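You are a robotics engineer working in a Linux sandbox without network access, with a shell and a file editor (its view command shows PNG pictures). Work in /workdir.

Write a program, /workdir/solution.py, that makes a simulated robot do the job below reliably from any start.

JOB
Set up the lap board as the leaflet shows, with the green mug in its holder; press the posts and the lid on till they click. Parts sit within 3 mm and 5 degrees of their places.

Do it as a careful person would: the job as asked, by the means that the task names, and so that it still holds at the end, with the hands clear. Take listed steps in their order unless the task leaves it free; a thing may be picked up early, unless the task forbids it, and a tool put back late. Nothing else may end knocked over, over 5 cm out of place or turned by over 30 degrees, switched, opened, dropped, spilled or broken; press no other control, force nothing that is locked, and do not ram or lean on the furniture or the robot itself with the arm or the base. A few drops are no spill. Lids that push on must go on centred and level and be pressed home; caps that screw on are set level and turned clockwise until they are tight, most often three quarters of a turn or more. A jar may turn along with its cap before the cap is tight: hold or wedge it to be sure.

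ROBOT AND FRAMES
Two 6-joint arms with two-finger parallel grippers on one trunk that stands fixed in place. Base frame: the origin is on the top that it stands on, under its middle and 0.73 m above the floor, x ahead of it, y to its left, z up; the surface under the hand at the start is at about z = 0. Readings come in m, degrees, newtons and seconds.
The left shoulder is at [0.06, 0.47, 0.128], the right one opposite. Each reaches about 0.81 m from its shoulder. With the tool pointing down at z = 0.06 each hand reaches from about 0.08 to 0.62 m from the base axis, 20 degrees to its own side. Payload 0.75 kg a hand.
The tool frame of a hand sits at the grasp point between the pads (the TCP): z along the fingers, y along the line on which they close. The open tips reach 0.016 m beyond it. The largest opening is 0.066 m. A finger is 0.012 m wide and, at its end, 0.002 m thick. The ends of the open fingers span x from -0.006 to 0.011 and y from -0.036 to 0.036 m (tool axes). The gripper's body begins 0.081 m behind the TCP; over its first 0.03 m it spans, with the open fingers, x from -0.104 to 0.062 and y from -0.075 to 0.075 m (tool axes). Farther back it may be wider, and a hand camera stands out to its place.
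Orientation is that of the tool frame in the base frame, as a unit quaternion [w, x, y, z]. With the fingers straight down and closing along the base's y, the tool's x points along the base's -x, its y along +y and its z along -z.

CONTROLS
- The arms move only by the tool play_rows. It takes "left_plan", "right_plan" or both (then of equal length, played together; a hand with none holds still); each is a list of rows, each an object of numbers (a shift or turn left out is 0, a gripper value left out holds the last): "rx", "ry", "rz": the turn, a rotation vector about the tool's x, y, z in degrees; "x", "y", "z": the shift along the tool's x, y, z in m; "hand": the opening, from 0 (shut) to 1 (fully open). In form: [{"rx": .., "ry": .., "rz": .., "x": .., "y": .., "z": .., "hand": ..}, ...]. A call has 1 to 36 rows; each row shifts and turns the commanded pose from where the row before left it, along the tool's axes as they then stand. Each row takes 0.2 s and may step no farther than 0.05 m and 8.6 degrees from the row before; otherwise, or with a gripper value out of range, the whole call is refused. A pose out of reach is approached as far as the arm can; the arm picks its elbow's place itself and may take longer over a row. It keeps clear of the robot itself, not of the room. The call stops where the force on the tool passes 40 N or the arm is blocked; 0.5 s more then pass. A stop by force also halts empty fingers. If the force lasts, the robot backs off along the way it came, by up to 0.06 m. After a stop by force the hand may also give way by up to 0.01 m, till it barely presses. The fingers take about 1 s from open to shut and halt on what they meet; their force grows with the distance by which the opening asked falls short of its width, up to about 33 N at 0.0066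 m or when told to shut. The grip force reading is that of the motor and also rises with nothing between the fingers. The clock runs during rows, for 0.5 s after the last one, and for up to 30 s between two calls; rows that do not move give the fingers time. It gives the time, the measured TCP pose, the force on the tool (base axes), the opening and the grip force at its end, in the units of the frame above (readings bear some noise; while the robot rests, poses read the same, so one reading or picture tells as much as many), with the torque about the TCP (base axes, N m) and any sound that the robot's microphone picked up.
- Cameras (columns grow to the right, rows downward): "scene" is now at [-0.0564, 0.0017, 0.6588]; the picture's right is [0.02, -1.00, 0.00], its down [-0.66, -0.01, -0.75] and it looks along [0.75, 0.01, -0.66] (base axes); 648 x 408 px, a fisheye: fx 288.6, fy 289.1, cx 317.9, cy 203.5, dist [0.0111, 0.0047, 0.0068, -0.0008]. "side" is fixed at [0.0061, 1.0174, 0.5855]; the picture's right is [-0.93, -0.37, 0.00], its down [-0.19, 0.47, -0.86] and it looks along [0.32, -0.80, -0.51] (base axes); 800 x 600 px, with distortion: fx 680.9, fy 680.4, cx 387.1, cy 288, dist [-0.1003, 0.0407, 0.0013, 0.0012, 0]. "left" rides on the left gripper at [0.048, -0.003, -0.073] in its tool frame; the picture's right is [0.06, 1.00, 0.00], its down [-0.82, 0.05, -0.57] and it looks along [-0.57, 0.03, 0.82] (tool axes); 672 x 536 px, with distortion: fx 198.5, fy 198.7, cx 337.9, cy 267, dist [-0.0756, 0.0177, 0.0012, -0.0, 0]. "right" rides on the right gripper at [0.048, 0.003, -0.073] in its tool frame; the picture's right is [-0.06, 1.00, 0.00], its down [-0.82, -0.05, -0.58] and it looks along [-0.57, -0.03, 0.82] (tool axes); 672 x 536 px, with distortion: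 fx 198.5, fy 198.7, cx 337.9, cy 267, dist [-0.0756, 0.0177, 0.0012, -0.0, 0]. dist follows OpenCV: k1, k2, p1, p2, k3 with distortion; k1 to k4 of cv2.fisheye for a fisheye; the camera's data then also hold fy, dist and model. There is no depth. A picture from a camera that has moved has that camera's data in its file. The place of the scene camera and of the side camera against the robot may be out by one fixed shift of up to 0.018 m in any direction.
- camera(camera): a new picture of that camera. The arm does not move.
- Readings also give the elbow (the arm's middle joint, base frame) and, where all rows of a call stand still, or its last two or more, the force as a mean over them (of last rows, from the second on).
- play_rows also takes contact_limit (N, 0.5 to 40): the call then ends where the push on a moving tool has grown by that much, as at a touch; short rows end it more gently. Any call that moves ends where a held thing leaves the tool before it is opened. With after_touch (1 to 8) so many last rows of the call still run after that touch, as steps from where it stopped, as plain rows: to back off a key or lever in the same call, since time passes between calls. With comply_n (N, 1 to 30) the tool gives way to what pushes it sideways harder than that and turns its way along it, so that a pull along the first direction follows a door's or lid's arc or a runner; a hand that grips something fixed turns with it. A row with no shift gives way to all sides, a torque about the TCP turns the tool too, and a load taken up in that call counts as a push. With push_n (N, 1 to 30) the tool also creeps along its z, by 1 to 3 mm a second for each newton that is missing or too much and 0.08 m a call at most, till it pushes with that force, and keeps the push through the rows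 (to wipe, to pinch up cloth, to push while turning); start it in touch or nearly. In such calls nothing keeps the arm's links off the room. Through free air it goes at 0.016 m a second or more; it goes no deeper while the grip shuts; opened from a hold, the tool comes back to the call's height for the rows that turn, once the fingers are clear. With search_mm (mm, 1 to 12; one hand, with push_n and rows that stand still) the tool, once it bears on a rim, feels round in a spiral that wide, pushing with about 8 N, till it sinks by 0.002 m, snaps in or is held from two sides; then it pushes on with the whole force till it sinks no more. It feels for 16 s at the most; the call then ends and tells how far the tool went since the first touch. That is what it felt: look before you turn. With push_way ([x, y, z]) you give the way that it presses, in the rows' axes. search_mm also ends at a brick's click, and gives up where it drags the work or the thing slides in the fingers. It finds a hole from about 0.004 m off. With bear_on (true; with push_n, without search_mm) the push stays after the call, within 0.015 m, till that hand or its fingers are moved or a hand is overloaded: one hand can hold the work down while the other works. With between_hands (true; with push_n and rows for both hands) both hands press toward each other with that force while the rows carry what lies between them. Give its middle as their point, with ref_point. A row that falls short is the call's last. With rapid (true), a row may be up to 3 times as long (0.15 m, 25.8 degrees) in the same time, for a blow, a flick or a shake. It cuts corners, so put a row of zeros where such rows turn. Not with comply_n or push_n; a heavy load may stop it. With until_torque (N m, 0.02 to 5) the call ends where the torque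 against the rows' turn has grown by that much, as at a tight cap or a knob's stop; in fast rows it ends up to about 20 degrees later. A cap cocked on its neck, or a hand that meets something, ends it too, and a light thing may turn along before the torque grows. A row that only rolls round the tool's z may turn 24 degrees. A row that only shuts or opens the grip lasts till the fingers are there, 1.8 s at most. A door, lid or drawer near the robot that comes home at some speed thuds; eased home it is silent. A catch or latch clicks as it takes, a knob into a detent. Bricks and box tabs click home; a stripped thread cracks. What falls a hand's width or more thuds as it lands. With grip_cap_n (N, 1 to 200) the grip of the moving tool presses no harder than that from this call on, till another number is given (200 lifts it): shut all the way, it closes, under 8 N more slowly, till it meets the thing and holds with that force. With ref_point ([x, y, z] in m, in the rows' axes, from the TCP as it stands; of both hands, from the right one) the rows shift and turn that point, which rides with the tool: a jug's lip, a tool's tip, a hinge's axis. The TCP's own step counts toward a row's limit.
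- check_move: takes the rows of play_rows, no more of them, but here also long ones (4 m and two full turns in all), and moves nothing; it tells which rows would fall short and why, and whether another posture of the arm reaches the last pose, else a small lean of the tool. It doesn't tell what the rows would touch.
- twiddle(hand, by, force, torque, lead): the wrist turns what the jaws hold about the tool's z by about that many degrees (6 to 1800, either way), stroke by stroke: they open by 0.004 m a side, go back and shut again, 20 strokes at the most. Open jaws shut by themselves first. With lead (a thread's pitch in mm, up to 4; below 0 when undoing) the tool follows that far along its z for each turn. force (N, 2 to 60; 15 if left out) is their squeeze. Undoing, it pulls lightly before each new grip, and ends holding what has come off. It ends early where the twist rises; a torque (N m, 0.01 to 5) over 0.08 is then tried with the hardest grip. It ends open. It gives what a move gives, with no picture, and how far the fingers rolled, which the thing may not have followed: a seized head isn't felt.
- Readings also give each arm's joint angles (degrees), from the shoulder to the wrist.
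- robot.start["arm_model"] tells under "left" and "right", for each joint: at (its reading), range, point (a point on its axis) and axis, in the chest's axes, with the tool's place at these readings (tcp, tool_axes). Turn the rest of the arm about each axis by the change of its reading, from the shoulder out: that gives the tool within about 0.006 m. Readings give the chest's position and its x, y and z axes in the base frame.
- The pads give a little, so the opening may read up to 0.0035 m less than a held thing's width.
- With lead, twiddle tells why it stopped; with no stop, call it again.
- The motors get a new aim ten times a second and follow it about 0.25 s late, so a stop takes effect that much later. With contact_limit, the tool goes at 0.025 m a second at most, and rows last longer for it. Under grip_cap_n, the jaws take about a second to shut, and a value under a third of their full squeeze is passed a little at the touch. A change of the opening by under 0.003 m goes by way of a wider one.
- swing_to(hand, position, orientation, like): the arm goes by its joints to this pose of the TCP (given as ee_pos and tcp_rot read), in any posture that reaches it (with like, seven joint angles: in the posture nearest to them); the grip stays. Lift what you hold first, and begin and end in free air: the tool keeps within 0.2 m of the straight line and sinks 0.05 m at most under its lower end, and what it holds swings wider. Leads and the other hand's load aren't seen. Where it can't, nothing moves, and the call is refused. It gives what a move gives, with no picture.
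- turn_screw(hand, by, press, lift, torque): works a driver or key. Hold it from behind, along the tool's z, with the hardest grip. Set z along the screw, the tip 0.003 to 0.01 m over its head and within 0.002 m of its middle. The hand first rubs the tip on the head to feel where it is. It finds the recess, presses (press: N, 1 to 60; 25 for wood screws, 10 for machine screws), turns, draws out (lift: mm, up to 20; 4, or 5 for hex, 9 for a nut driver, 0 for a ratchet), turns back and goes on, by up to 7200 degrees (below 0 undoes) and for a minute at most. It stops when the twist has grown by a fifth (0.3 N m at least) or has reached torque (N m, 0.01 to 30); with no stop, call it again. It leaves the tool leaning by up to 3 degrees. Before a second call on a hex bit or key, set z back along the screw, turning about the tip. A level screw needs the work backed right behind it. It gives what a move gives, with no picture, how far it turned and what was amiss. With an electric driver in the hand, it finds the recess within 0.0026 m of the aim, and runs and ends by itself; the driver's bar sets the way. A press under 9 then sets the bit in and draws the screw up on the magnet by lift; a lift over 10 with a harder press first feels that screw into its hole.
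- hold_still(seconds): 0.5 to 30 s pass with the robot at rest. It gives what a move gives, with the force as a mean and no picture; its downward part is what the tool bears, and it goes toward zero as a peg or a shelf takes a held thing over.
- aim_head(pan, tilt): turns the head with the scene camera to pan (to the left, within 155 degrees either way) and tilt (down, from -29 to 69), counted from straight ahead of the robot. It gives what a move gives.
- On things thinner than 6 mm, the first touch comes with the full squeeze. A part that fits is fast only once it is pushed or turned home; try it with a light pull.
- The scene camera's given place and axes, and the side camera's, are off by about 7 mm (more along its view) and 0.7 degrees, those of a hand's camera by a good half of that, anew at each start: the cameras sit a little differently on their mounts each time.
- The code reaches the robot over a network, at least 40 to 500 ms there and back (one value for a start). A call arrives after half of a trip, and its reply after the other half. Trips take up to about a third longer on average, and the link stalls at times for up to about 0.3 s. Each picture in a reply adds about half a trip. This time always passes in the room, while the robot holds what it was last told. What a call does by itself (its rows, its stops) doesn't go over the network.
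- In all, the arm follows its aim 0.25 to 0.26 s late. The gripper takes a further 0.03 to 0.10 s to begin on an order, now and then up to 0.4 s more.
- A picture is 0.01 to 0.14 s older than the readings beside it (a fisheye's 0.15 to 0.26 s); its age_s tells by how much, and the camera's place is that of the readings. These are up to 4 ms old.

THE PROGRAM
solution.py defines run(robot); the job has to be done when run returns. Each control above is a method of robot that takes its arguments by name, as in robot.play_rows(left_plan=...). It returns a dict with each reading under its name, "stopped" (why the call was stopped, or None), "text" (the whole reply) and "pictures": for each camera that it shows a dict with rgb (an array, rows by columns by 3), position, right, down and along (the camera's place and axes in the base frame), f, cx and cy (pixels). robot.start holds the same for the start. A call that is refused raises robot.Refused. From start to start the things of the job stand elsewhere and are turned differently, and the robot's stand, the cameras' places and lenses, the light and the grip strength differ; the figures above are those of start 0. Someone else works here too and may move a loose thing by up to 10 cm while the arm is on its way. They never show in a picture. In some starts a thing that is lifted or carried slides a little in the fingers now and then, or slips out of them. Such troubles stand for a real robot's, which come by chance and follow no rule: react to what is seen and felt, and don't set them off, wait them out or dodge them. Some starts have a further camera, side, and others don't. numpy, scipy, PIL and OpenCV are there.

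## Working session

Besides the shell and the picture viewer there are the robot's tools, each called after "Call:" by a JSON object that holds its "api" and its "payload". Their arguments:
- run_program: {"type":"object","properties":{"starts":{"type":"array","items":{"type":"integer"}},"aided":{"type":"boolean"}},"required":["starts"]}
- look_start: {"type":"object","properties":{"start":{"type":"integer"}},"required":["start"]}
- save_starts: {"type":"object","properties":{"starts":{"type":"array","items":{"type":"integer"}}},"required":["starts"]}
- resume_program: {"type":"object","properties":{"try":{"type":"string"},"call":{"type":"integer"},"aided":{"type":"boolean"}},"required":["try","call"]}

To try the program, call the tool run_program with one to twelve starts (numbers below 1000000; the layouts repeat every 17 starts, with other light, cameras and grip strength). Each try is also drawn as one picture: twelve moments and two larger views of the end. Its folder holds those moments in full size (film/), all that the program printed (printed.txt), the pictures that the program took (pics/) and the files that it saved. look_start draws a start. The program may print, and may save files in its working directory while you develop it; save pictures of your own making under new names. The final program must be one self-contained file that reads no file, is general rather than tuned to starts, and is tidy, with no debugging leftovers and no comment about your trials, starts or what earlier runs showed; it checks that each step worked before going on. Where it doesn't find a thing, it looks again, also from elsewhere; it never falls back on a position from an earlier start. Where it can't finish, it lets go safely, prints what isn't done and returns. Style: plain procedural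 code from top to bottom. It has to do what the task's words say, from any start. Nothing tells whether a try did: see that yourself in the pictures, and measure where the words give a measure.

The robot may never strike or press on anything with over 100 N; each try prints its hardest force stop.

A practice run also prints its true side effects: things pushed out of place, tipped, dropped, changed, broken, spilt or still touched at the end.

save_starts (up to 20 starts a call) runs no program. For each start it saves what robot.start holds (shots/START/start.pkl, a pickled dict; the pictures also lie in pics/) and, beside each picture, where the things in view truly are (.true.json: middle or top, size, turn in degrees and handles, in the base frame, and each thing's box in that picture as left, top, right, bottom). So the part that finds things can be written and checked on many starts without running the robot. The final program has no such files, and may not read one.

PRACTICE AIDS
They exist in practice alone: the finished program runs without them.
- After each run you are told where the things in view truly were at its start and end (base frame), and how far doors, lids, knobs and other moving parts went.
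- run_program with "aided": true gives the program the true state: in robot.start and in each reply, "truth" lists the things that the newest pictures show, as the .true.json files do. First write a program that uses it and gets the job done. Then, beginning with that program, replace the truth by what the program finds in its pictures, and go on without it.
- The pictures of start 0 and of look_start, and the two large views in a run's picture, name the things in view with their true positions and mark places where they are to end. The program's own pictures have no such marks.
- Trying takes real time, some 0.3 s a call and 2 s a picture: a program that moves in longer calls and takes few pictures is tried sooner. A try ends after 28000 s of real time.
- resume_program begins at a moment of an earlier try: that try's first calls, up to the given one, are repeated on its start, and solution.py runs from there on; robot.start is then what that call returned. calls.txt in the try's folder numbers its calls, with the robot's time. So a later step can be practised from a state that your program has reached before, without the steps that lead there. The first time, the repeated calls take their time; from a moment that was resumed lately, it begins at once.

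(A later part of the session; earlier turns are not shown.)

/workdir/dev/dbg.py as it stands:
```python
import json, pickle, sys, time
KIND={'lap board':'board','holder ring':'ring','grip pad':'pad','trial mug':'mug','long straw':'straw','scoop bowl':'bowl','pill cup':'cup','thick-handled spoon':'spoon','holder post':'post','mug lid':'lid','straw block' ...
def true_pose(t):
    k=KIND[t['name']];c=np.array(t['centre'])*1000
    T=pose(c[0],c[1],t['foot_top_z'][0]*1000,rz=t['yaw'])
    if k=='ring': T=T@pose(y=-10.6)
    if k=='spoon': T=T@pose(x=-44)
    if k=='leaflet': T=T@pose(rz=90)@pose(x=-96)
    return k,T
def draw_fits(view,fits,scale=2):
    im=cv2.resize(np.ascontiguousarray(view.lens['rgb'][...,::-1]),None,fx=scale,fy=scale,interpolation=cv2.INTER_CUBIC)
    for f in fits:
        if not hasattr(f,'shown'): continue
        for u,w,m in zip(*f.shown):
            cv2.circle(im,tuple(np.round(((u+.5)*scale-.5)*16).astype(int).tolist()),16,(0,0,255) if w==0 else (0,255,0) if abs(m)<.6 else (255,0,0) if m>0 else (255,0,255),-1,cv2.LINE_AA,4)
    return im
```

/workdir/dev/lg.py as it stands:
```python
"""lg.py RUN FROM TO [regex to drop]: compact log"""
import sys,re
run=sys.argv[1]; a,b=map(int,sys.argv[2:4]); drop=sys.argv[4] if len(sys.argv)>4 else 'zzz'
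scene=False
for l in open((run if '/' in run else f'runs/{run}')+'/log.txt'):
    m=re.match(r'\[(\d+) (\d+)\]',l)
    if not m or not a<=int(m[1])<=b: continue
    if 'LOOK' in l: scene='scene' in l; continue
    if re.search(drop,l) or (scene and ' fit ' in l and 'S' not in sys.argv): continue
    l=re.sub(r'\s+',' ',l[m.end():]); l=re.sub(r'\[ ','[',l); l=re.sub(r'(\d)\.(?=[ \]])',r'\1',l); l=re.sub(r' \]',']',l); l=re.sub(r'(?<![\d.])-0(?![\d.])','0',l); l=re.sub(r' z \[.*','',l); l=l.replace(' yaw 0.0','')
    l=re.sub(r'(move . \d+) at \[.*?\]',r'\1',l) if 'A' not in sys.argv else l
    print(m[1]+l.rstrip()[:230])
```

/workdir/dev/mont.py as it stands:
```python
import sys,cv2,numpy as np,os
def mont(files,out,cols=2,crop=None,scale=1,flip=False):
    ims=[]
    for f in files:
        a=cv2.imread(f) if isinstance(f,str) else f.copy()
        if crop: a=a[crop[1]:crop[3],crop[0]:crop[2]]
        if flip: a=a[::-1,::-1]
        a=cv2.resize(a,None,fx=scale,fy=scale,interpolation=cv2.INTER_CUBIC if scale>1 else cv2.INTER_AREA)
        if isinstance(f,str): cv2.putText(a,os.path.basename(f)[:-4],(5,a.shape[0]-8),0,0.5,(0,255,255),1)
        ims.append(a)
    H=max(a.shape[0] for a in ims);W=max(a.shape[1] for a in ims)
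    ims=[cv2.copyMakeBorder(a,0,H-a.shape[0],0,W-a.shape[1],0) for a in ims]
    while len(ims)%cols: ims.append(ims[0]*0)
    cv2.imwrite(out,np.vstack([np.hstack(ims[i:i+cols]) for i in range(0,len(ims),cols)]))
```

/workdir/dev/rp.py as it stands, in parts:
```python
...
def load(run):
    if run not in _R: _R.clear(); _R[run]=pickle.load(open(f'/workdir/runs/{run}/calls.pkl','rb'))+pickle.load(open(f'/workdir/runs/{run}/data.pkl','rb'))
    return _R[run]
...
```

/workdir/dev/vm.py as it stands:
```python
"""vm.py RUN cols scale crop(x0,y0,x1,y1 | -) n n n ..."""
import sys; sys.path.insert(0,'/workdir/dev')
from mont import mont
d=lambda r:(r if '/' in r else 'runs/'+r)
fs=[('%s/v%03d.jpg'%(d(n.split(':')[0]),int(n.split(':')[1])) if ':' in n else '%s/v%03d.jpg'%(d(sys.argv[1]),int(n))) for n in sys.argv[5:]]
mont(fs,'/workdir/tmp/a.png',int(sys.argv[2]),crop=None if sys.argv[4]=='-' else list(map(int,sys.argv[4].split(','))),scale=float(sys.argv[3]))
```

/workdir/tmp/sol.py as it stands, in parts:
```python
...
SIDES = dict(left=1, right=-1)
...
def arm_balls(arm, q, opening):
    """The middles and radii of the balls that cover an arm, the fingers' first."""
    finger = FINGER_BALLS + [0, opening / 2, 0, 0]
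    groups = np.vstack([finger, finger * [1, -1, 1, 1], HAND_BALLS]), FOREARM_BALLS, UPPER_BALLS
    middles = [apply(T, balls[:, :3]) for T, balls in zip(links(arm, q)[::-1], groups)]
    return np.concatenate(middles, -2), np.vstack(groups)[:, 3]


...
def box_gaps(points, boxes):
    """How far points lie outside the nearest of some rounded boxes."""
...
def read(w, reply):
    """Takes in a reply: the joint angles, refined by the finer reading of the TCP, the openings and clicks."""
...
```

View /workdir/tmp/a.png

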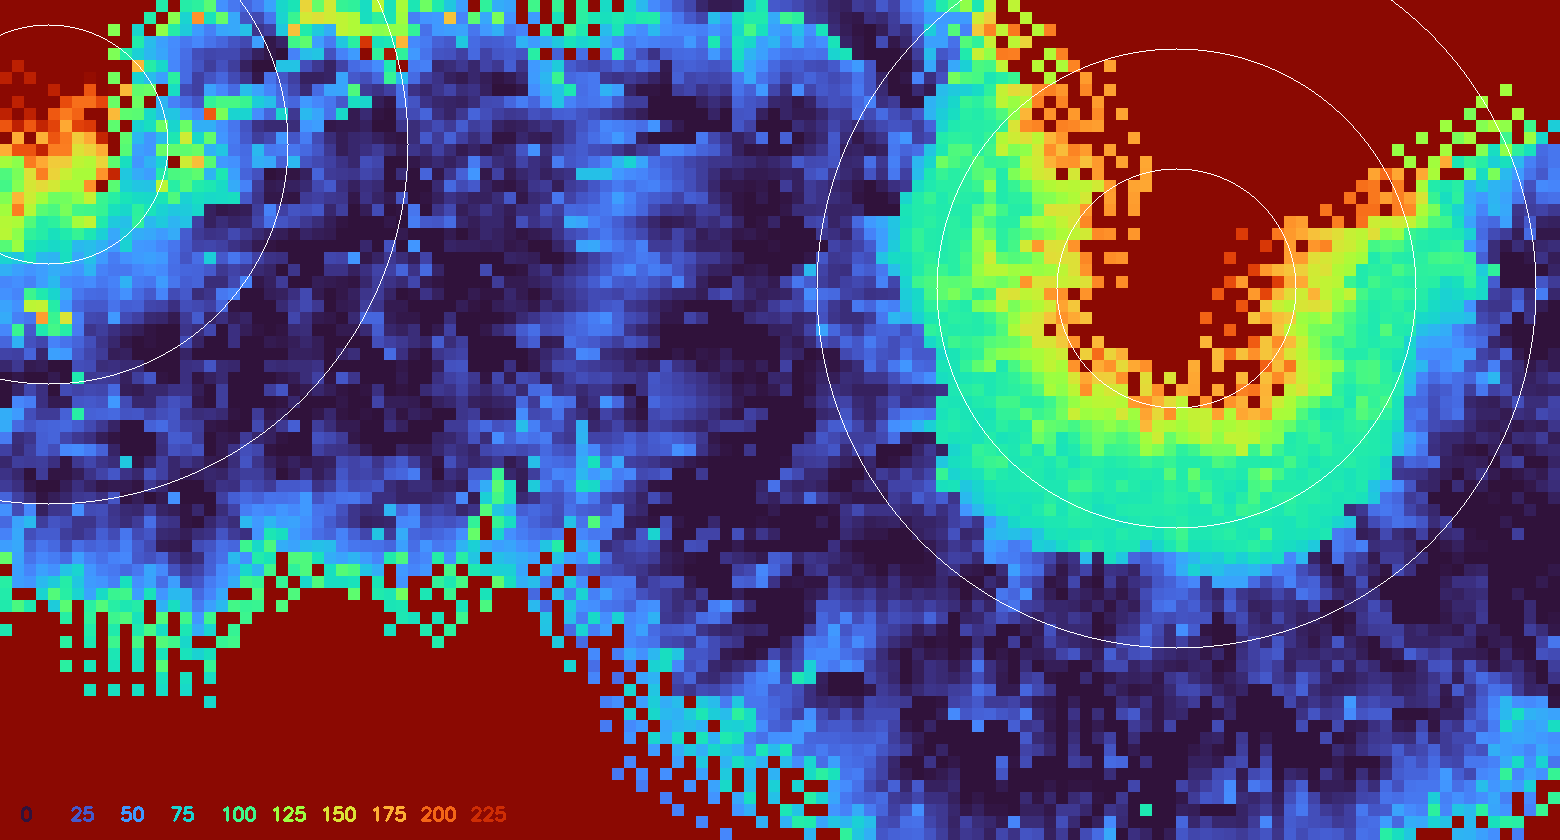

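```bash
cd /workdir && export OMP_NUM_THREADS=1 OPENBLAS_NUM_THREADS=1 && cat > tmp/b3.py <<'EOF'
exec(open('dev/rp.py').read())
D=pickle.load(open('tmp/body.pkl','rb'))
def gaps(F,opx=None):
    bad,ok=[],[]
    for a,op,q,k in D:
        m,r=arm_balls(a,q,opx or op); g=(box_gaps(m[:,:-3],F)-r[:-3]); i=g.argmin(-1); g=g.min(-1)
        if k<len(q): bad.append((g[k],op,k,i[k],*(m[k,i[k]]*[1,SIDES[a.name],1])))
        if k: ok.append((g[:k].min(),op))
    return np.array(bad),np.array(ok)
for R,Z in ((108,80),(112,84),(116,86)):
  for opx in (None,66):
    F=np.array([(60, y, 0, 0, r, 0, top) for y in (470, -470) for r, top in ((R,Z), (62, 170))]+[(-70, y, 50, 35, 10, 0, Z) for y in (470, -470)]+[(x, 0, 0, 0, r, 0, top) for x, r, top in ((0, 52, 75), (-15, 42, 180), (-65, 60, 560))], float)
    b,o=gaps(F,opx)
    for op in (66,20): print(R,Z,opx,op,'bad',np.percentile(b[b[:,1]==op,0],[10,50,90,97,100]),'ok',np.percentile(o[o[:,1]==op,0],[0,10,30,50]))
b,o=gaps(F); print(b[np.argsort(-b[:,0])[:12]].round())
EOF
python tmp/b3.py
```

```text
108 80 None 66 bad [-26.    -0.62   6.62   8.89  11.7 ] ok [-41.21 -10.99   2.35   8.25]
108 80 None 20 bad [-41.72  -2.27   5.69   6.65   8.96] ok [-57.63  -8.55   2.15   9.66]
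108 80 66 66 bad [-26.    -0.62   6.62   8.89  11.7 ] ok [-41.21 -10.99   2.35   8.25]
108 80 66 20 bad [-41.72 -11.45   3.33   8.11  10.69] ok [-57.63 -19.36  -7.83   4.05]
112 84 None 66 bad [-26.    -4.32   2.25   4.16   7.7 ] ok [-41.21 -12.22  -0.96   4.46]
112 84 None 20 bad [-41.72  -4.19   0.91   2.51   4.49] ok [-57.63 -10.77  -0.39   5.11]
112 84 66 66 bad [-26.    -4.32   2.25   4.16   7.7 ] ok [-41.21 -12.22  -0.96   4.46]
112 84 66 20 bad [-41.72 -13.2    1.6    4.78   6.69] ok [-57.63 -22.16 -10.33   0.62]
116 86 None 66 bad [-26.    -6.52  -0.89   0.49   3.7 ] ok [-41.21 -13.7   -3.21   1.49]
116 86 None 20 bad [-41.72  -6.69  -1.42  -0.01   0.83] ok [-57.63 -11.03  -2.89   2.57]
116 86 66 66 bad [-26.    -6.52  -0.89   0.49   3.7 ] ok [-41.21 -13.7   -3.21   1.49]
116 86 66 20 bad [-41.72 -15.12  -0.07   4.48   4.83] ok [-57.63 -23.89 -13.38  -1.46]
[[  4.  66.  20.   1. 169. 523.  78.]
 [  3.  66.  21.   0. 151. 550.  80.]
 [  3.  66.  23.   1. 164. 409.  65.]
 [  1.  66.  20.   1.  73. 384.  89.]
 [  1.  66.  22.  17. 147. 556.  86.]
 [  1.  66.  18.  12. 161. 532.  83.]
 [  1.  20.  28.  29. 129. 566. 109.]
 [  1.  66.  23.  10.   8. 594.  83.]
 [  1.  66.  18.   1.  21. 381.  89.]
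 [  0.  20.  27.  22. -13. 357.  85.]
 [  0.  66.  21.  17. 167. 527.  83.]
 [  0.  66.  24.  18. 176. 425.  86.]]
```

```bash
cd /workdir && python dev/lg.py 008_start5 268 284 'zzz' A | cut -c1-200; python dev/lg.py 008_start5 337 364 'move r 2' A | cut -c1-200;  python dev/vm.py 008_start5 3 0.8 300,50,1050,750 282 343 362 008_start12:210
```

```text
268 plan left mug cost inf tilt -45 [0 39 110]
268 plan right mug cost 9.1 tilt 40 [20 34 110]
268 PICK right mug
268 APPROACH right mug
269 fingers (66,) -> 65.8 0.1
269 plan right mug cost 9.1 tilt 40 [20 34 110]
270 move r 24 at [151.4 -230.8 158.5] miss [1.8 -0.7 -1.5] [0.07 0.09 -0.12 -0.67 -0.28 0.54] F [-0.2 0.7 1.6] open 65.8
272 fit lid share 0.00 n 0 moved [0 0 0 0 0 0] ERR [1.2 1.9 -0.5] tilt 0.0/0
272 fit spoon share 1.00 n 78 moved [-2.3 3.7 -1 0 0 -0.2] ERR [-1.5 5.6 -2] yaw -0.3 tilt 0.0/0
272 fit mug share 0.74 n 174 moved [-0.7 1.7 0.2 0.4 0 -1.4] ERR [-0.5 3.7 -0.6] tilt 0.4/0
272 search mug (False,) share 0.73 [129 -261 0 0 0 0] n 172 ERR [-0.4 3.6 -0.5] tilt 0.0/0
272 search mug (True,) share 0.28 [109 -204 31 94 43 -101] n 200 ERR [-60.4 14.1 -26.8] tilt 85.6/0
272 fit mug share 0.72 n 174 moved [-0.9 0.6 0.2 1 0.3 0.2] ERR [-0.8 4.3 -0.8] tilt 1.1/0
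273 fingers (24,) -> 23.7 0.1
274 move r 3 at [149.5 -228.8 135.6] miss [0.7 -0.4 -1.4] [0.04 0.21 -0.04 -0.33 -0.12 0.11] F [-0.3 1.7 1.2] open 23.7
274 settle 0 miss [0.7 -0.4 -1.4] [-0.4 -0.1 0] bias [0.06 0.07 -0.09 -0.25 -0.02 0.03]
275 move r 4 at [149.2 -229.7 109.4] miss [0.4 -1.3 -0.6] [0.06 -0.19 0.08 -0.48 -0.14 0.59] F [-0.2 -0.5 1.9] open 23.7
277 fit mug share 0.67 n 150 moved [-0.4 0.2 -0.6 0.2 0.5 -0.3] ERR [-0.6 3.4 -1.1] tilt 0.5/0
278 move r 2 at [148.7 -229.4 109.5] miss [-0.1 -0.9 -0.3] [-0.01 -0.02 0.03 -0.22 0.08 -0.17] F [-0.2 0.1 -0.4] open 23.7
278 settle 1 miss [-0.1 -1.1 -0.5] [-0.1 -0.3 0.1] bias [0.07 0 -0.05 -0.5 -0.04 0.17]
279 fingers (0,) -> 4.1 26.0
280 move r 8 at [147.3 -229.6 159.7] miss [-1.4 -0.3 0.1] [-0.01 -0.05 0.19 0.24 0.16 -0.58] F [-0.4 -0.2 -3.3] open 4.1
282 fit mug share 0.64 n 130 moved [1.7 -0.1 -1 -8.1 -2.5 0.3] ERR [-0.6 3.2 -1.1] tilt 6.9/7
282 fit mug share 0.69 n 128 moved [-1.6 -0.7 -3.3 -11.7 -2.4 -4.2] ERR [-0.3 3.3 -0.4] tilt 6.9/7
282 fit mug share 0.67 n 128 moved [0.3 -0.7 -3.8 -9 9.5 -2] ERR [-0.6 3.2 -1.5] tilt 6.9/7
282 fit mug share 0.74 n 128 moved [2.4 -0.7 -4.2 -8.6 -14.5 0.5] ERR [-0.5 3.2 -1.5] tilt 6.9/7
282 fit mug share 0.42 n 135 moved [0.2 -0.8 -0.8 -6 15.7 -2.4] ERR [-9.7 9.8 -4.4] tilt 13.5/7
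282 fit mug share 0.72 n 128 moved [2.2 -0.6 -3 -10.3 -30.3 0.3] ERR [-0.5 3.2 -1.3] tilt 6.8/7
282 PLACE right board
282 TROUBLE place the mug does not go into its place
282 CLEAR_HAND left
282 PARK left
282 CLEAR_HAND right
283 move r 9 at [148 -229.7 281.7] miss [0.6 -0.2 -2.2] [0.03 0.12 0.24 -0.28 -0.18 0.11] F [-2.4 -1.9 -2.3] open 4.1
283 PLACE right
284 move r 21 at [157 -215.6 129.7] miss [-0.6 0.1 -0.4] [0.11 0.42 -0.48 -0.07 0.83 0.22] F [-0.4 0.7 2] open 4.0
337 move l 11 at [262.1 468.9 360] miss [-0.2 -1.1 -1] [-0.48 -0.32 0.48 0.17 -0.44 -0.09] F [0.2 -0.2 -2.2] open 21.2
337 PARK right
337 SURVEY
339 plan left lid cost inf tilt -40 [0 0 19]
339 plan right lid cost 18.5 tilt 40 [0 0 19]
339 PICK right lid
339 APPROACH right lid
340 fingers (66,) -> 65.4 0.0
340 plan right lid cost 18.5 tilt 40 [0 0 19]
341 move r 17 at [264.3 -239.1 68.6] miss [-1.3 1.9 -0.4] [-0.04 0.08 -0.39 0.7 0 -0.22] F [0.3 -0.1 1.4] open 65.4
343 fit block share 0.94 n 120 moved [1.7 6.4 -1.1 0 0.1 2.6] ERR [-1.1 2.3 -1.6] yaw 0.4 tilt 0.1/0
343 fit spoon share 0.00 n 0 moved [0 0 0 0 0 0] ERR [-1.5 5.6 -1] yaw -0.3 tilt 0.0/0
343 fit lid share 0.00 n 96 moved [0 0 0 0 0 0] ERR [103.7 -9 -0.5] tilt 0.0/0
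343 search lid (False,) share 0.53 [644 -557 0 0 0 0] n 49 ERR [481.9 -325.3 -0.5] tilt 0.0/0
343 search lid (True,) share 0.48 [347 -543 32 59 134 -19] n 97 ERR [190.9 -317.2 3.8] tilt 145.0/0
343 fit lid share 0.51 n 53 moved [-2.4 -0.9 -2.3 -7.5 3.8 -0.1] ERR [479.3 -326.7 -2.8] tilt 8.4/0
343 TROUBLE approach the lid is not where it was
343 TROUBLE pick the lid is not where it was
343 CLEAR_HAND left
343 PARK left
343 CLEAR_HAND right
344 move r 5 at [264.6 -239.5 128.3] miss [0 -0.2 0.1] [-0.01 -0.2 0.17 -0.02 -0.21 -0.19] F [0.9 -0.4 -1.9] open 65.4
344 PARK right
345 move r 17 at [259.9 -470.5 362] miss [-2.4 -0.5 1] [0.33 -0.55 0.19 -0.49 -0.02 0.68] F [0.2 1.2 -2.4] open 65.4
345 PARK left
345 PARK right
345 SURVEY
347 search lid (False,) share 1.00 [163 -231 0 0 0 0] n 84 ERR [0.6 0.8 -0.5] tilt 0.0/0
347 plan left lid cost 17.8 tilt 40 [0 0 19]
347 plan right lid cost 18.5 tilt 40 [0 0 19]
347 PICK left lid
347 APPROACH left lid
348 fingers (66,) -> 65.9 0.0
348 plan left lid cost 17.8 tilt 40 [0 0 19]
349 move l 29 at [160 -230.7 69.1] miss [-2.6 0.5 0.1] [-0.17 -0.41 0.79 -0.17 -0.45 0.1] F [-0.9 5.8 -1] open 65.9
351 fit spoon share 0.00 n 0 moved [0 0 0 0 0 0] ERR [-1.5 5.6 -1] yaw -0.3 tilt 0.0/0
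351 fit lid share 0.87 n 98 moved [1.8 -0.2 0.4 0.3 0.1 2] ERR [2.4 0.6 -0.1] tilt 0.3/0
352 fingers (46,) -> 45.8 0.0
353 move l 4 at [166 -232.3 45.6] miss [1.5 -0.8 2.6] [0.08 0.03 -0.45 0.15 0.18 0.33] F [0.4 -1.1 2.1] open 45.8
354 move l 2 at [164.7 -230.7 43.9] miss [0.2 0 -0.3] [0.03 0.03 0 -0.09 -0.01 -0.08] F [-0.1 0.8 -0.2] open 45.8
354 settle 1 miss [0.3 0.7 0.9] [0.3 0.3 0] bias [-0.15 -0.1 0.02 0.09 0.21 0.13]
355 move l 4 at [166 -231.7 21.6] miss [1.6 -0.3 2.6] [0.1 -0.04 -0.41 0.12 0.41 -0.2] F [-0.5 -0.8 1.1] open 45.8
357 fit lid share 0.62 n 96 moved [-0.8 -0.4 0.5 0.1 -0.3 -1] ERR [1.7 0.1 0] tilt 0.3/0
358 move l 2 at [163.9 -231.8 20] miss [-0.7 -0.6 -0.2] [0.01 0 0.15 -0.39 -0.38 0.1] F [0 -5 0.5] open 45.8
358 settle 1 miss [-0.6 -0.3 1] [-0.1 0.5 -0.2] bias [-0.11 -0.11 -0.07 0 0.22 0.09]
359 fingers (0,) -> 25.2 25.3
360 move l 8 at [164.8 -228.4 59.4] miss [0.1 1.9 -10.2] [-0.03 0.39 0.86 0.28 -0.51 -0.24] F [1.6 0.7 -1.8] open 25.2
362 fit lid share 0.55 n 96 moved [-1.3 -0.3 -1.6 0.6 2.8 -0.5] ERR [2.2 2.2 0.7] tilt 4.0/1
362 fit lid share 0.62 n 99 moved [-1.5 -0.2 -5.5 1 2.6 -0.8] ERR [2.3 2.1 0.7] tilt 3.8/1
362 fit lid share 0.61 n 100 moved [-2.3 -0.1 -5.3 1.3 15 -0.6] ERR [2.3 2.1 0.5] tilt 4.3/1
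362 fit lid share 0.59 n 95 moved [-0.6 -0.2 -5.5 1.1 -9.2 -0.6] ERR [2.3 2.1 0.6] tilt 4.1/1
362 fit lid share 0.64 n 112 moved [-3.5 -0.7 -15.7 -0.9 18.6 0.3] ERR [1.3 6.8 9.3] tilt 8.3/1
362 fit lid share 0.57 n 96 moved [5 -0.5 10.5 0.7 28.2 -4.1] ERR [1.8 2 -14.3] tilt 57.4/1
362 PLACE left mug
362 TROUBLE place the lid does not go into its place
362 CLEAR_HAND left
363 move l 5 at [163.7 -222.9 123.1] miss [-0.6 0 -5.1] [0 0.31 0.23 -0.19 -0.18 -0.03] F [0.6 -6.2 -0.2] open 25.2
363 PLACE left
364 move l 5 at [120.9 -214.9 33.7] miss [0.4 -0.5 5.1] [0.03 -0.47 0.07 0 0 0.26] F [0.8 -1.8 0.5] open 25.2
```

View /workdir/tmp/a.png

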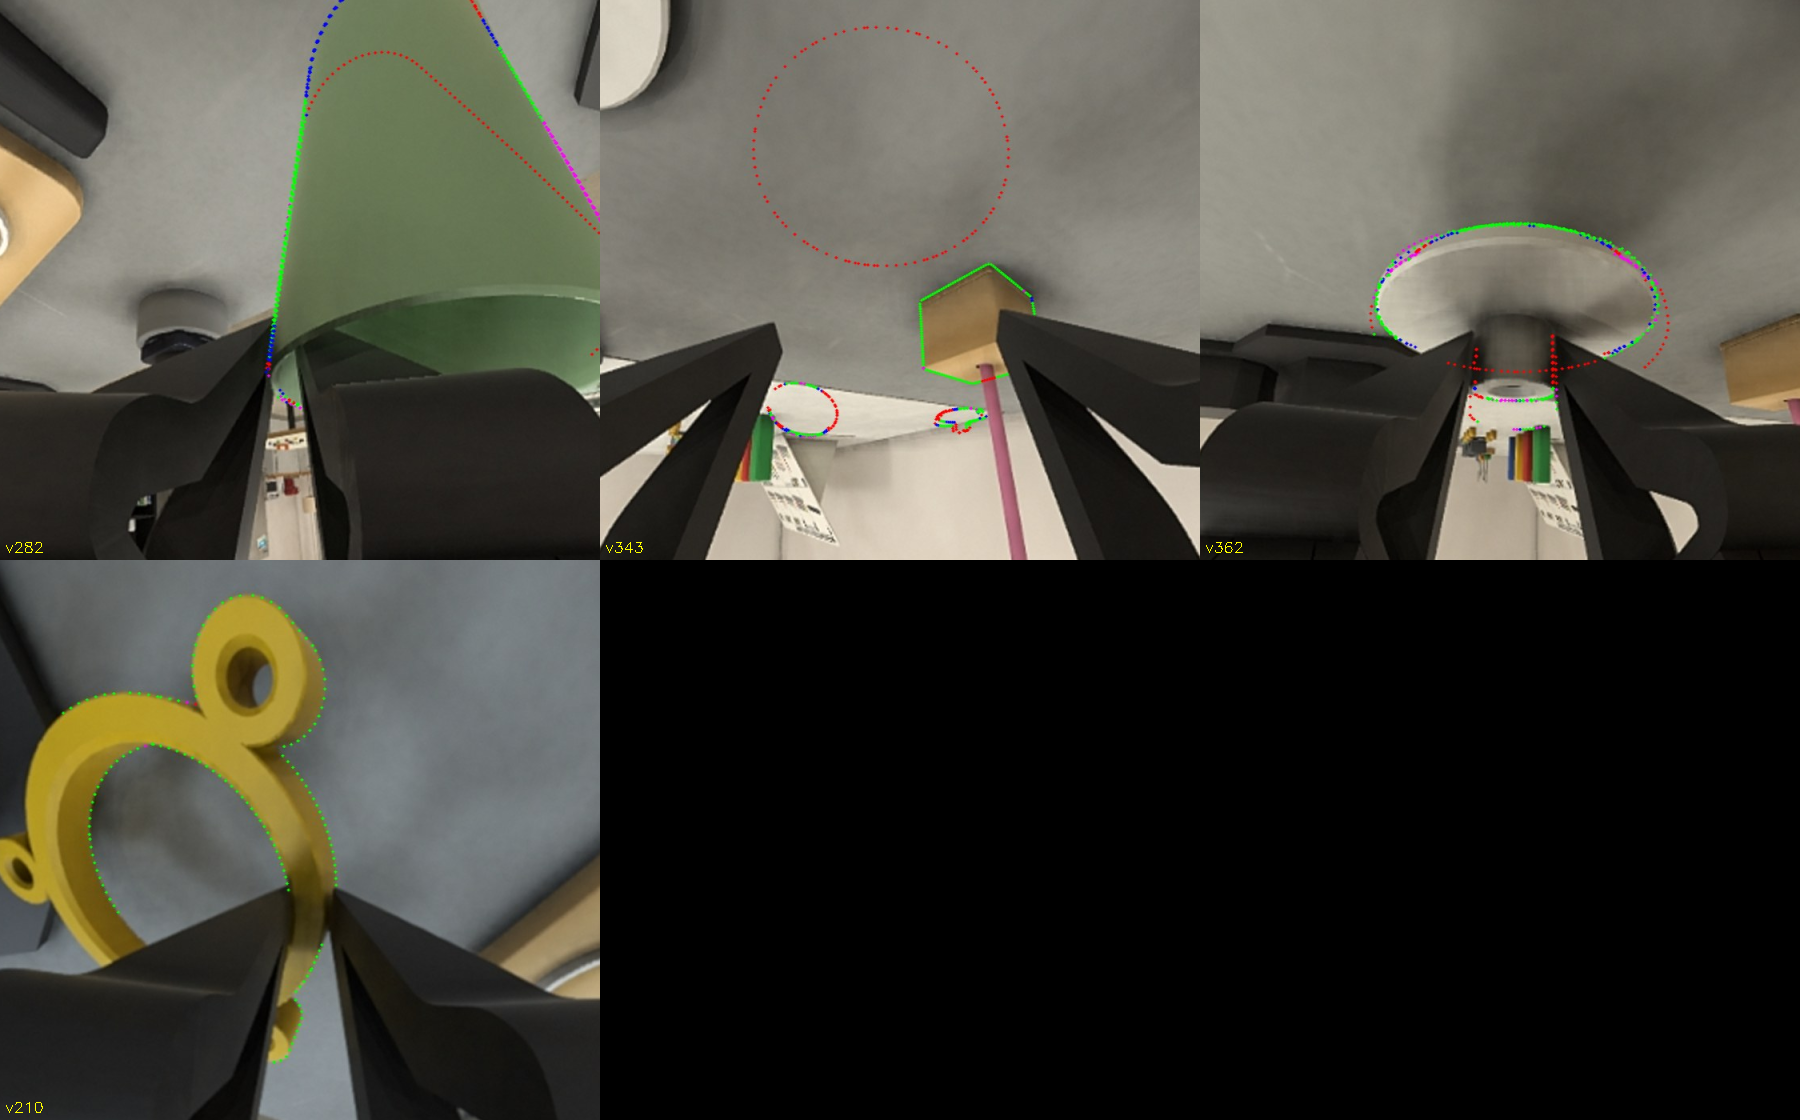

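```bash
cd /workdir && wc -l src/* && cat src/a_base.py src/b_things.py src/c_arm.py
```

```text
  135 src/a_base.py
   54 src/b_things.py
   79 src/c_arm.py
  226 src/d_vision.py
  140 src/e_plan.py
  112 src/f_motion.py
  228 src/g_look.py
  284 src/h_work.py
 1258 total
"""Sets up the lap board: pad, posts, ring, mug, lid, straw, pill cup, bowl and spoon.

The scene camera finds the things. The hand cameras calibrate the arms on the board, and then
measure each part before it is gripped, in the fingers and in its place.
Lengths are in mm and angles in degrees, except in the robot's own calls.
"""
from types import SimpleNamespace as Record

import cv2
import numpy as np
from numpy.linalg import inv, norm
from scipy.optimize import least_squares
from scipy.spatial.transform import Rotation


class Trouble(Exception):
    """A step did not go as it should."""


# ---------------------------------------------------------------- poses

def pose(x=0, y=0, z=0, rx=0, ry=0, rz=0):
    """The 4 x 4 pose with this shift and rotation vector; arrays give arrays of poses."""
    v = np.stack(np.broadcast_arrays(x, y, z, rx, ry, rz), -1).astype(float)
    T = np.tile(np.eye(4), v.shape[:-1] + (1, 1))
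    turns = Rotation.from_rotvec(v[..., 3:].reshape(-1, 3), degrees=True)
    T[..., :3, :3] = turns.as_matrix().reshape(v.shape[:-1] + (3, 3))
    T[..., :3, 3] = v[..., :3]
    return T


def unpose(T):
    """The shift and the rotation vector of a pose."""
    return np.concatenate([T[..., :3, 3], Rotation.from_matrix(T[..., :3, :3]).as_rotvec(degrees=True)], -1)


def apply(T, points):
    return np.atleast_2d(points) @ np.swapaxes(T[..., :3, :3], -1, -2) + T[..., None, :3, 3]


def unit(v):
    return v / (norm(v, axis=-1, keepdims=True) + 1e-12)


def dot(a, b):
    return (a * b).sum(-1)


def angle(a, b):
    return np.degrees(np.arccos(np.clip(dot(a, b), -1, 1)))


def ramp(value, zero, one):
    return np.clip((value - zero) / (one - zero), 0, 1)


# ---------------------------------------------------------------- shapes

# Colours as hue, its tolerance, and the least and most saturation.
HUES = dict(wood=(36, 9, 0.2, 0.62), yellow=(46, 7, 0.56, 1), orange=(22, 9, 0.52, 1), red=(1, 10, 0.3, 1),
            blue=(220, 15, 0.35, 1), green=(115, 35, 0.11, 0.7), pink=(333, 14, 0.18, 0.7))
RGB = dict(table=(130, 130, 130), unseen=(100, 100, 100), steel=(170, 170, 170), white=(225, 225, 225),
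           black=(36, 36, 36), wood=(205, 170, 115), yellow=(205, 170, 35), orange=(200, 90, 20),
           red=(160, 28, 25), blue=(35, 75, 160), green=(120, 165, 120), pink=(190, 100, 135))
COLOUR = Record(**{name: i for i, name in enumerate(RGB)})
PALETTE = np.array(list(RGB.values()), float)


def swept(colours, profile, at=(0, 0), half=(0, 0), n=64):
    """A profile of (radius, height) swept round a point or, with half, round a rectangle."""
    r, z = np.array(profile, float).T
    if half[0]:
        a = np.radians(np.add.outer([0, 90, 180, 270], np.linspace(0, 90, n // 4))).ravel()
    else:
        a = np.arange(n) * 2 * np.pi / n
    corners = np.repeat([[1, 1], [-1, 1], [-1, -1], [1, -1]], n // 4, 0) * half
    xy = (corners[:, None] * (r > 0)[:, None] + np.c_[np.cos(a), np.sin(a)][:, None] * r[:, None]) + at
    return colours, np.dstack([xy, np.tile(z, (n, 1))])


def solid(colour, profile, **where):
    return swept(colour, [(0, profile[0][1])] + profile + [(0, profile[-1][1])], **where)


def hoop(colours, profile, **where):
    return swept(colours, profile[-1:] + profile + profile[:1], **where)


def mesh(*pieces):
    """Corners, four-sided faces, and edges (two corners and two faces each) of swept pieces."""
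    corners, faces, edges, colours, piece = [], [], [], [], []
    for k, (names, grid) in enumerate(pieces):
        n, m = grid.shape[:2]
        v = sum(map(len, corners)) + np.arange(n * m).reshape(n, m)
        f = sum(map(len, faces)) + np.arange(n * (m - 1)).reshape(n, m - 1)
        w = np.roll(v, -1, 0)
        corners.append(grid.reshape(-1, 3))
        faces.append(np.stack([v[:, :-1], w[:, :-1], w[:, 1:], v[:, 1:]], -1).reshape(-1, 4))
        edges.append(np.stack([v[:, :-1], v[:, 1:], f, np.roll(f, 1, 0)], -1).reshape(-1, 4))
        edges.append(np.stack([v[:, 1:-1], w[:, 1:-1], f[:, :-1], f[:, 1:]], -1).reshape(-1, 4))
        colours.append(np.resize([getattr(COLOUR, name) for name in names.split()], f.size))
        piece.append(np.full(f.size, k))
    return Record(corners=np.vstack(corners), faces=np.vstack(faces), edges=np.vstack(edges),
                  colours=np.concatenate(colours), piece=np.concatenate(piece))


def spread_points(shape, count, colour=None):
    """Points spread evenly over a mesh's faces of one colour; the first is the most central."""
    faces = shape.faces if colour is None else shape.faces[shape.colours == colour]
    quads = shape.corners[faces]
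    s, t = np.meshgrid(np.linspace(0, 1, 3), np.linspace(0, 1, 17))
    shares = np.stack([(1 - s) * (1 - t), s * (1 - t), s * t, (1 - s) * t], -1).reshape(-1, 4)
    points = (shares @ quads).reshape(-1, 3)
    chosen = [norm(points - (points.min(0) + points.max(0)) / 2, axis=1).argmin()]
    far = np.full(len(points), np.inf)
    while len(chosen) < count:
        far = np.minimum(far, norm(points - points[chosen[-1]], axis=1))
        chosen.append(far.argmax())
    return points[chosen]


def fingers(opening):
    """The two fingers in the tool's frame: their ends exactly, the rest generously."""
    pieces = []
    for side in (1, -1):
        for colour, cuts in (('black', [(-45, -21.1, 21.4, 4.9, 26), (16, -1.6, 8.4, 0, 1.8)]),
                             ('unseen', [(-80, -20, 22, 4, 45), (-42, -22, 22, 4.2, 46), (-22, -9, 17, 4, 42),
                                         (-12, -6, 13, 4, 14)])):
            grid = np.array([[(x0, y0, z), (x1, y0, z), (x1, y1, z), (x0, y1, z)] for z, x0, x1, y0, y1 in cuts])
            ends = np.tile(grid.mean(1, keepdims=True), (1, 4, 1))
            grid = np.concatenate([ends[:1], grid, ends[-1:]]).swapaxes(0, 1)
            pieces.append((colour, ((grid + [0, opening / 2, 0]) * [1, side, 1])[::side]))
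    return mesh(*pieces)


# ---------------------------------------------------------------- the things

TOP = 18
HOLDER, CUP_RIM, BOWL_RIM, SLOT = (98, 12), (-2, 70), (-100, 35), (-105, -72)
LUGS = [(57 * np.cos(a), 57 * np.sin(a)) for a in np.radians([90, 210, 330])]


def rim(at, inner, outer, height):
    top = TOP + height
    profile = [(outer, TOP), (outer, top - 0.6), (outer - 0.6, top), (inner + 1.75, top), (inner, top - 1.75),
               (inner, TOP)]
    return hoop('unseen unseen white white white unseen unseen', profile, at=at)


def kind(colour, pieces, bulk, period=0, lying=()):
    """A kind of thing. Its bulk is a list of rounded boxes: x, y, half length, half width, radius, foot, top.
    It looks the same when turned by period (0: by any angle), and may lie tipped by the angles in lying."""
    shape, colour = mesh(*pieces), getattr(COLOUR, colour)
    return Record(colour=colour, shape=shape, bulk=np.array(bulk, float), period=period, lying=lying,
                  marks=spread_points(shape, 48, colour), skin=spread_points(shape, 70))


KINDS = dict(
    leaflet=kind('white', [('white', apply(pose(ry=27), solid('white', [(0.5, 0), (0.5, 297)],
                                                               half=(1, 210), n=8)[1]))],
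                 [(100 + z / 4, 0, 98 - z / 4, 210, 3, 0, z + 8) for z in range(0, 270, 15)], period=360),
    board=kind('wood', [solid('wood', [(25, 3), (25, TOP)], half=(155, 85), n=32),
                        rim(BOWL_RIM, 46.5, 51, 8), rim(CUP_RIM, 17.35, 21.8, 9), rim(HOLDER, 30.3, 34.7, 5),
                        hoop('unseen unseen white unseen unseen', [(2.3, TOP), (2.3, 25.8), (0.1, 25.8), (0.1, TOP)],
                             at=SLOT, half=(52.4, 15.05), n=8)],
               [(0, 0, 155, 85, 25, 0, TOP)], period=360),
    block=kind('wood', [solid('wood', [(2, 0), (2, 45)], half=(24, 24), n=12)], [(0, 0, 24, 24, 2, 0, 45)], period=90),
    bowl=kind('red', [solid('red', [(43, 0), (56, 45)])],
              [(0, 0, 0, 0, 50, 0, 23), (0, 0, 0, 0, 56, 23, 46)], lying=[180]),
    mug=kind('green', [solid('green', [(31.5, 0), (41, 125)])],
             [(0, 0, 0, 0, 36, 0, 60), (0, 0, 0, 0, 41, 60, 125)], lying=[85.6, 180]),
    ring=kind('yellow', [hoop('yellow', [(47.3, 0), (47.3, 16), (40, 16), (38, 14), (38, 2), (40, 0)])]
              + [solid('yellow', [(11.4, 0), (11.4, 16)], at=at, n=32) for at in LUGS],
              [(0, 0, 0, 0, 48, 0, 16)] + [(*at, 0, 0, 12, 0, 16) for at in LUGS], period=120),
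    pad=kind('blue', [solid('blue', [(28.7, 0), (28.7, 11)])], [(0, 0, 0, 0, 29, 0, 11)]),
    cup=kind('orange', [solid('orange', [(15, 0), (19.8, 37.5)])], [(0, 0, 0, 0, 20, 0, 38)], lying=[82.6, 180]),
    straw=kind('pink', [solid('pink', [(3.85, 0), (3.85, 190)], n=24)], [(0, 0, 0, 0, 5, 0, 190)], lying=[90]),
    lid=kind('white', [solid('white', [(37, 0), (38, 7), (42.3, 7), (42.3, 10), (12, 10), (12, 31)])],
             [(0, 0, 0, 0, 43, 0, 10), (0, 0, 0, 0, 12, 0, 31)], lying=[180, 145]),
    spoon=kind('black', [solid('black', [(0.1, 0), (2.8, 1.2), (4, 4), (4, 20), (2.8, 22.8), (0.1, 24)],
                               half=(45.5, 8.8), n=16),
                         solid('steel', [(0.5, 11), (0.5, 13)], at=(70, 0), half=(20, 4), n=8),
                         ('steel', solid('steel', [(10, 6), (18, 13)], n=24)[1] * [1.5, 1, 1] + [112, 0, 0])],
               [(0, 0, 46, 9, 4, 0, 25), (95, 0, 27, 0, 18, 0, 16)], period=360),
    post=kind('black', [solid('black', [(9.8, 0), (9.8, 56), (8, 58)], n=32),
                        solid('steel', [(4, 58), (4, 74), (2.5, 79)], n=12)],
              [(0, 0, 0, 0, 10, 0, 58), (0, 0, 0, 0, 5, 0, 79)], lying=[90]))


# ---------------------------------------------------------------- the arms' geometry

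SIDES = dict(left=1, right=-1)
LOWEST = np.array([-170, -98, 26, -165, 12, -170])
HIGHEST = np.array([170, 66, 172, 165, 122, 170])
UPPER_ARM, FOREARM, HAND = np.hypot(60, 300), 300, 199.7
PINCH = np.array([3.4, 0, 11])

# Balls (x, y, z, radius) that cover a finger, the rest of the hand, the forearm and the upper arm.
FINGER_BALLS = np.array([(0, 1, 14, 2), (7, 1, 14, 2), (-2, 3.5, 5, 3.5), (8, 3.5, 5, 3.5), (-4, 6.5, -5, 5),
                         (8, 6.5, -5, 5), (-6, 9.5, -17, 8), (9, 9.5, -17, 8), (-7, 18, -36, 15), (7, 18, -36, 15),
                         (3, 29, -42, 18), (2, 24, -64, 23)])
HAND_BALLS = np.array([(x, y, -96, 22) for x in (-15, 15) for y in (-60, -30, 0, 30, 60)]
                      + [(53, 0, -81, 16), (-86, 0, -122, 32), (-45, 0, -132, 22), (0, 0, -135, 35),
                         (0, 0, -168, 38), (0, 0, -200, 38)])
FOREARM_BALLS = np.array([(0, 0, z, 25 if 90 < z < 170 else 45) for z in range(0, 290, 35)])
UPPER_BALLS = np.array([(0, 0, z, 48 if z < 50 or z > 250 else 30) for z in range(300, -1, -50)])

# The arms' bases and the head's pole, as rounded boxes.
FIXTURES = np.array([(60, y, 0, 0, r, 0, top) for y in (470, -470) for r, top in ((108, 12), (74, 85), (62, 170))]
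                    + [(-70, y, 50, 35, 10, 0, 70) for y in (470, -470)]
                    + [(x, 0, 0, 0, r, 0, top) for x, r, top in ((0, 52, 75), (-15, 42, 180), (-65, 60, 560))], float)
WALL = 730


def shoulder(arm):
    return np.array([60, 470 * SIDES[arm.name], 128])


def links(arm, q):
    """The poses of the upper arm, the forearm and the tool at joint angles q."""
    q = np.moveaxis(np.asarray(q, float), -1, 0)
    upper = pose(*shoulder(arm), rz=q[0]) @ pose(ry=q[1])
    fore = upper @ pose(60, 0, 300, ry=q[2])
    return upper, fore, fore @ pose(z=FOREARM, rz=q[3]) @ pose(ry=q[4]) @ pose(z=HAND, rz=q[5])


def joints(arm):
    return arm.reading + arm.offsets


def tool(arm, q=None):
    return links(arm, joints(arm) if q is None else q)[2]


def solve_joints(arm, T):
    """The joint angles for tool poses T; a pose out of reach gives a straight elbow."""
    x, y, z = np.moveaxis(T[..., :3, 3] - HAND * T[..., :3, 2] - shoulder(arm), -1, 0)
    far = np.clip(np.sqrt(x * x + y * y + z * z), 10, UPPER_ARM + FOREARM - 0.01)
    bend = np.arccos((far ** 2 - UPPER_ARM ** 2 - FOREARM ** 2) / (2 * UPPER_ARM * FOREARM))
    rise = np.arccos((far ** 2 + UPPER_ARM ** 2 - FOREARM ** 2) / (2 * far * UPPER_ARM))
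    crook = np.arctan2(60, 300)
    q = np.degrees([np.arctan2(y, x), np.arctan2(np.hypot(x, y), z) - rise - crook, bend + crook])
    M = inv(pose(rz=q[0]) @ pose(ry=q[1] + q[2])) @ T
    wrist = np.degrees([np.arctan2(M[..., 1, 2], M[..., 0, 2]), np.arccos(np.clip(M[..., 2, 2], -1, 1)),
                        np.arctan2(M[..., 2, 1], -M[..., 2, 0])])
    return np.stack([*q, *wrist], -1)


def leeway(arm, q):
    """How far the joints stay inside their ranges."""
    return np.minimum(q - arm.offsets - LOWEST, HIGHEST - q + arm.offsets).min(-1)


def jacobian(arm, q, point):
    """How a point of the tool shifts, and how the tool turns, for a degree of each joint."""
    T, moved = tool(arm, q), tool(arm, q + 0.01 * np.eye(6))
    turns = Rotation.from_matrix(moved[:, :3, :3] @ T[:3, :3].T).as_rotvec(degrees=True)
    return np.c_[apply(moved, point)[:, 0] - apply(T, point), turns].T / 0.01


def arm_balls(arm, q, opening):
    """The middles and radii of the balls that cover an arm, the fingers' first."""
    finger = FINGER_BALLS + [0, opening / 2, 0, 0]
    groups = np.vstack([finger, finger * [1, -1, 1, 1], HAND_BALLS]), FOREARM_BALLS, UPPER_BALLS
    middles = [apply(T, balls[:, :3]) for T, balls in zip(links(arm, q)[::-1], groups)]
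    return np.concatenate(middles, -2), np.vstack(groups)[:, 3]
```

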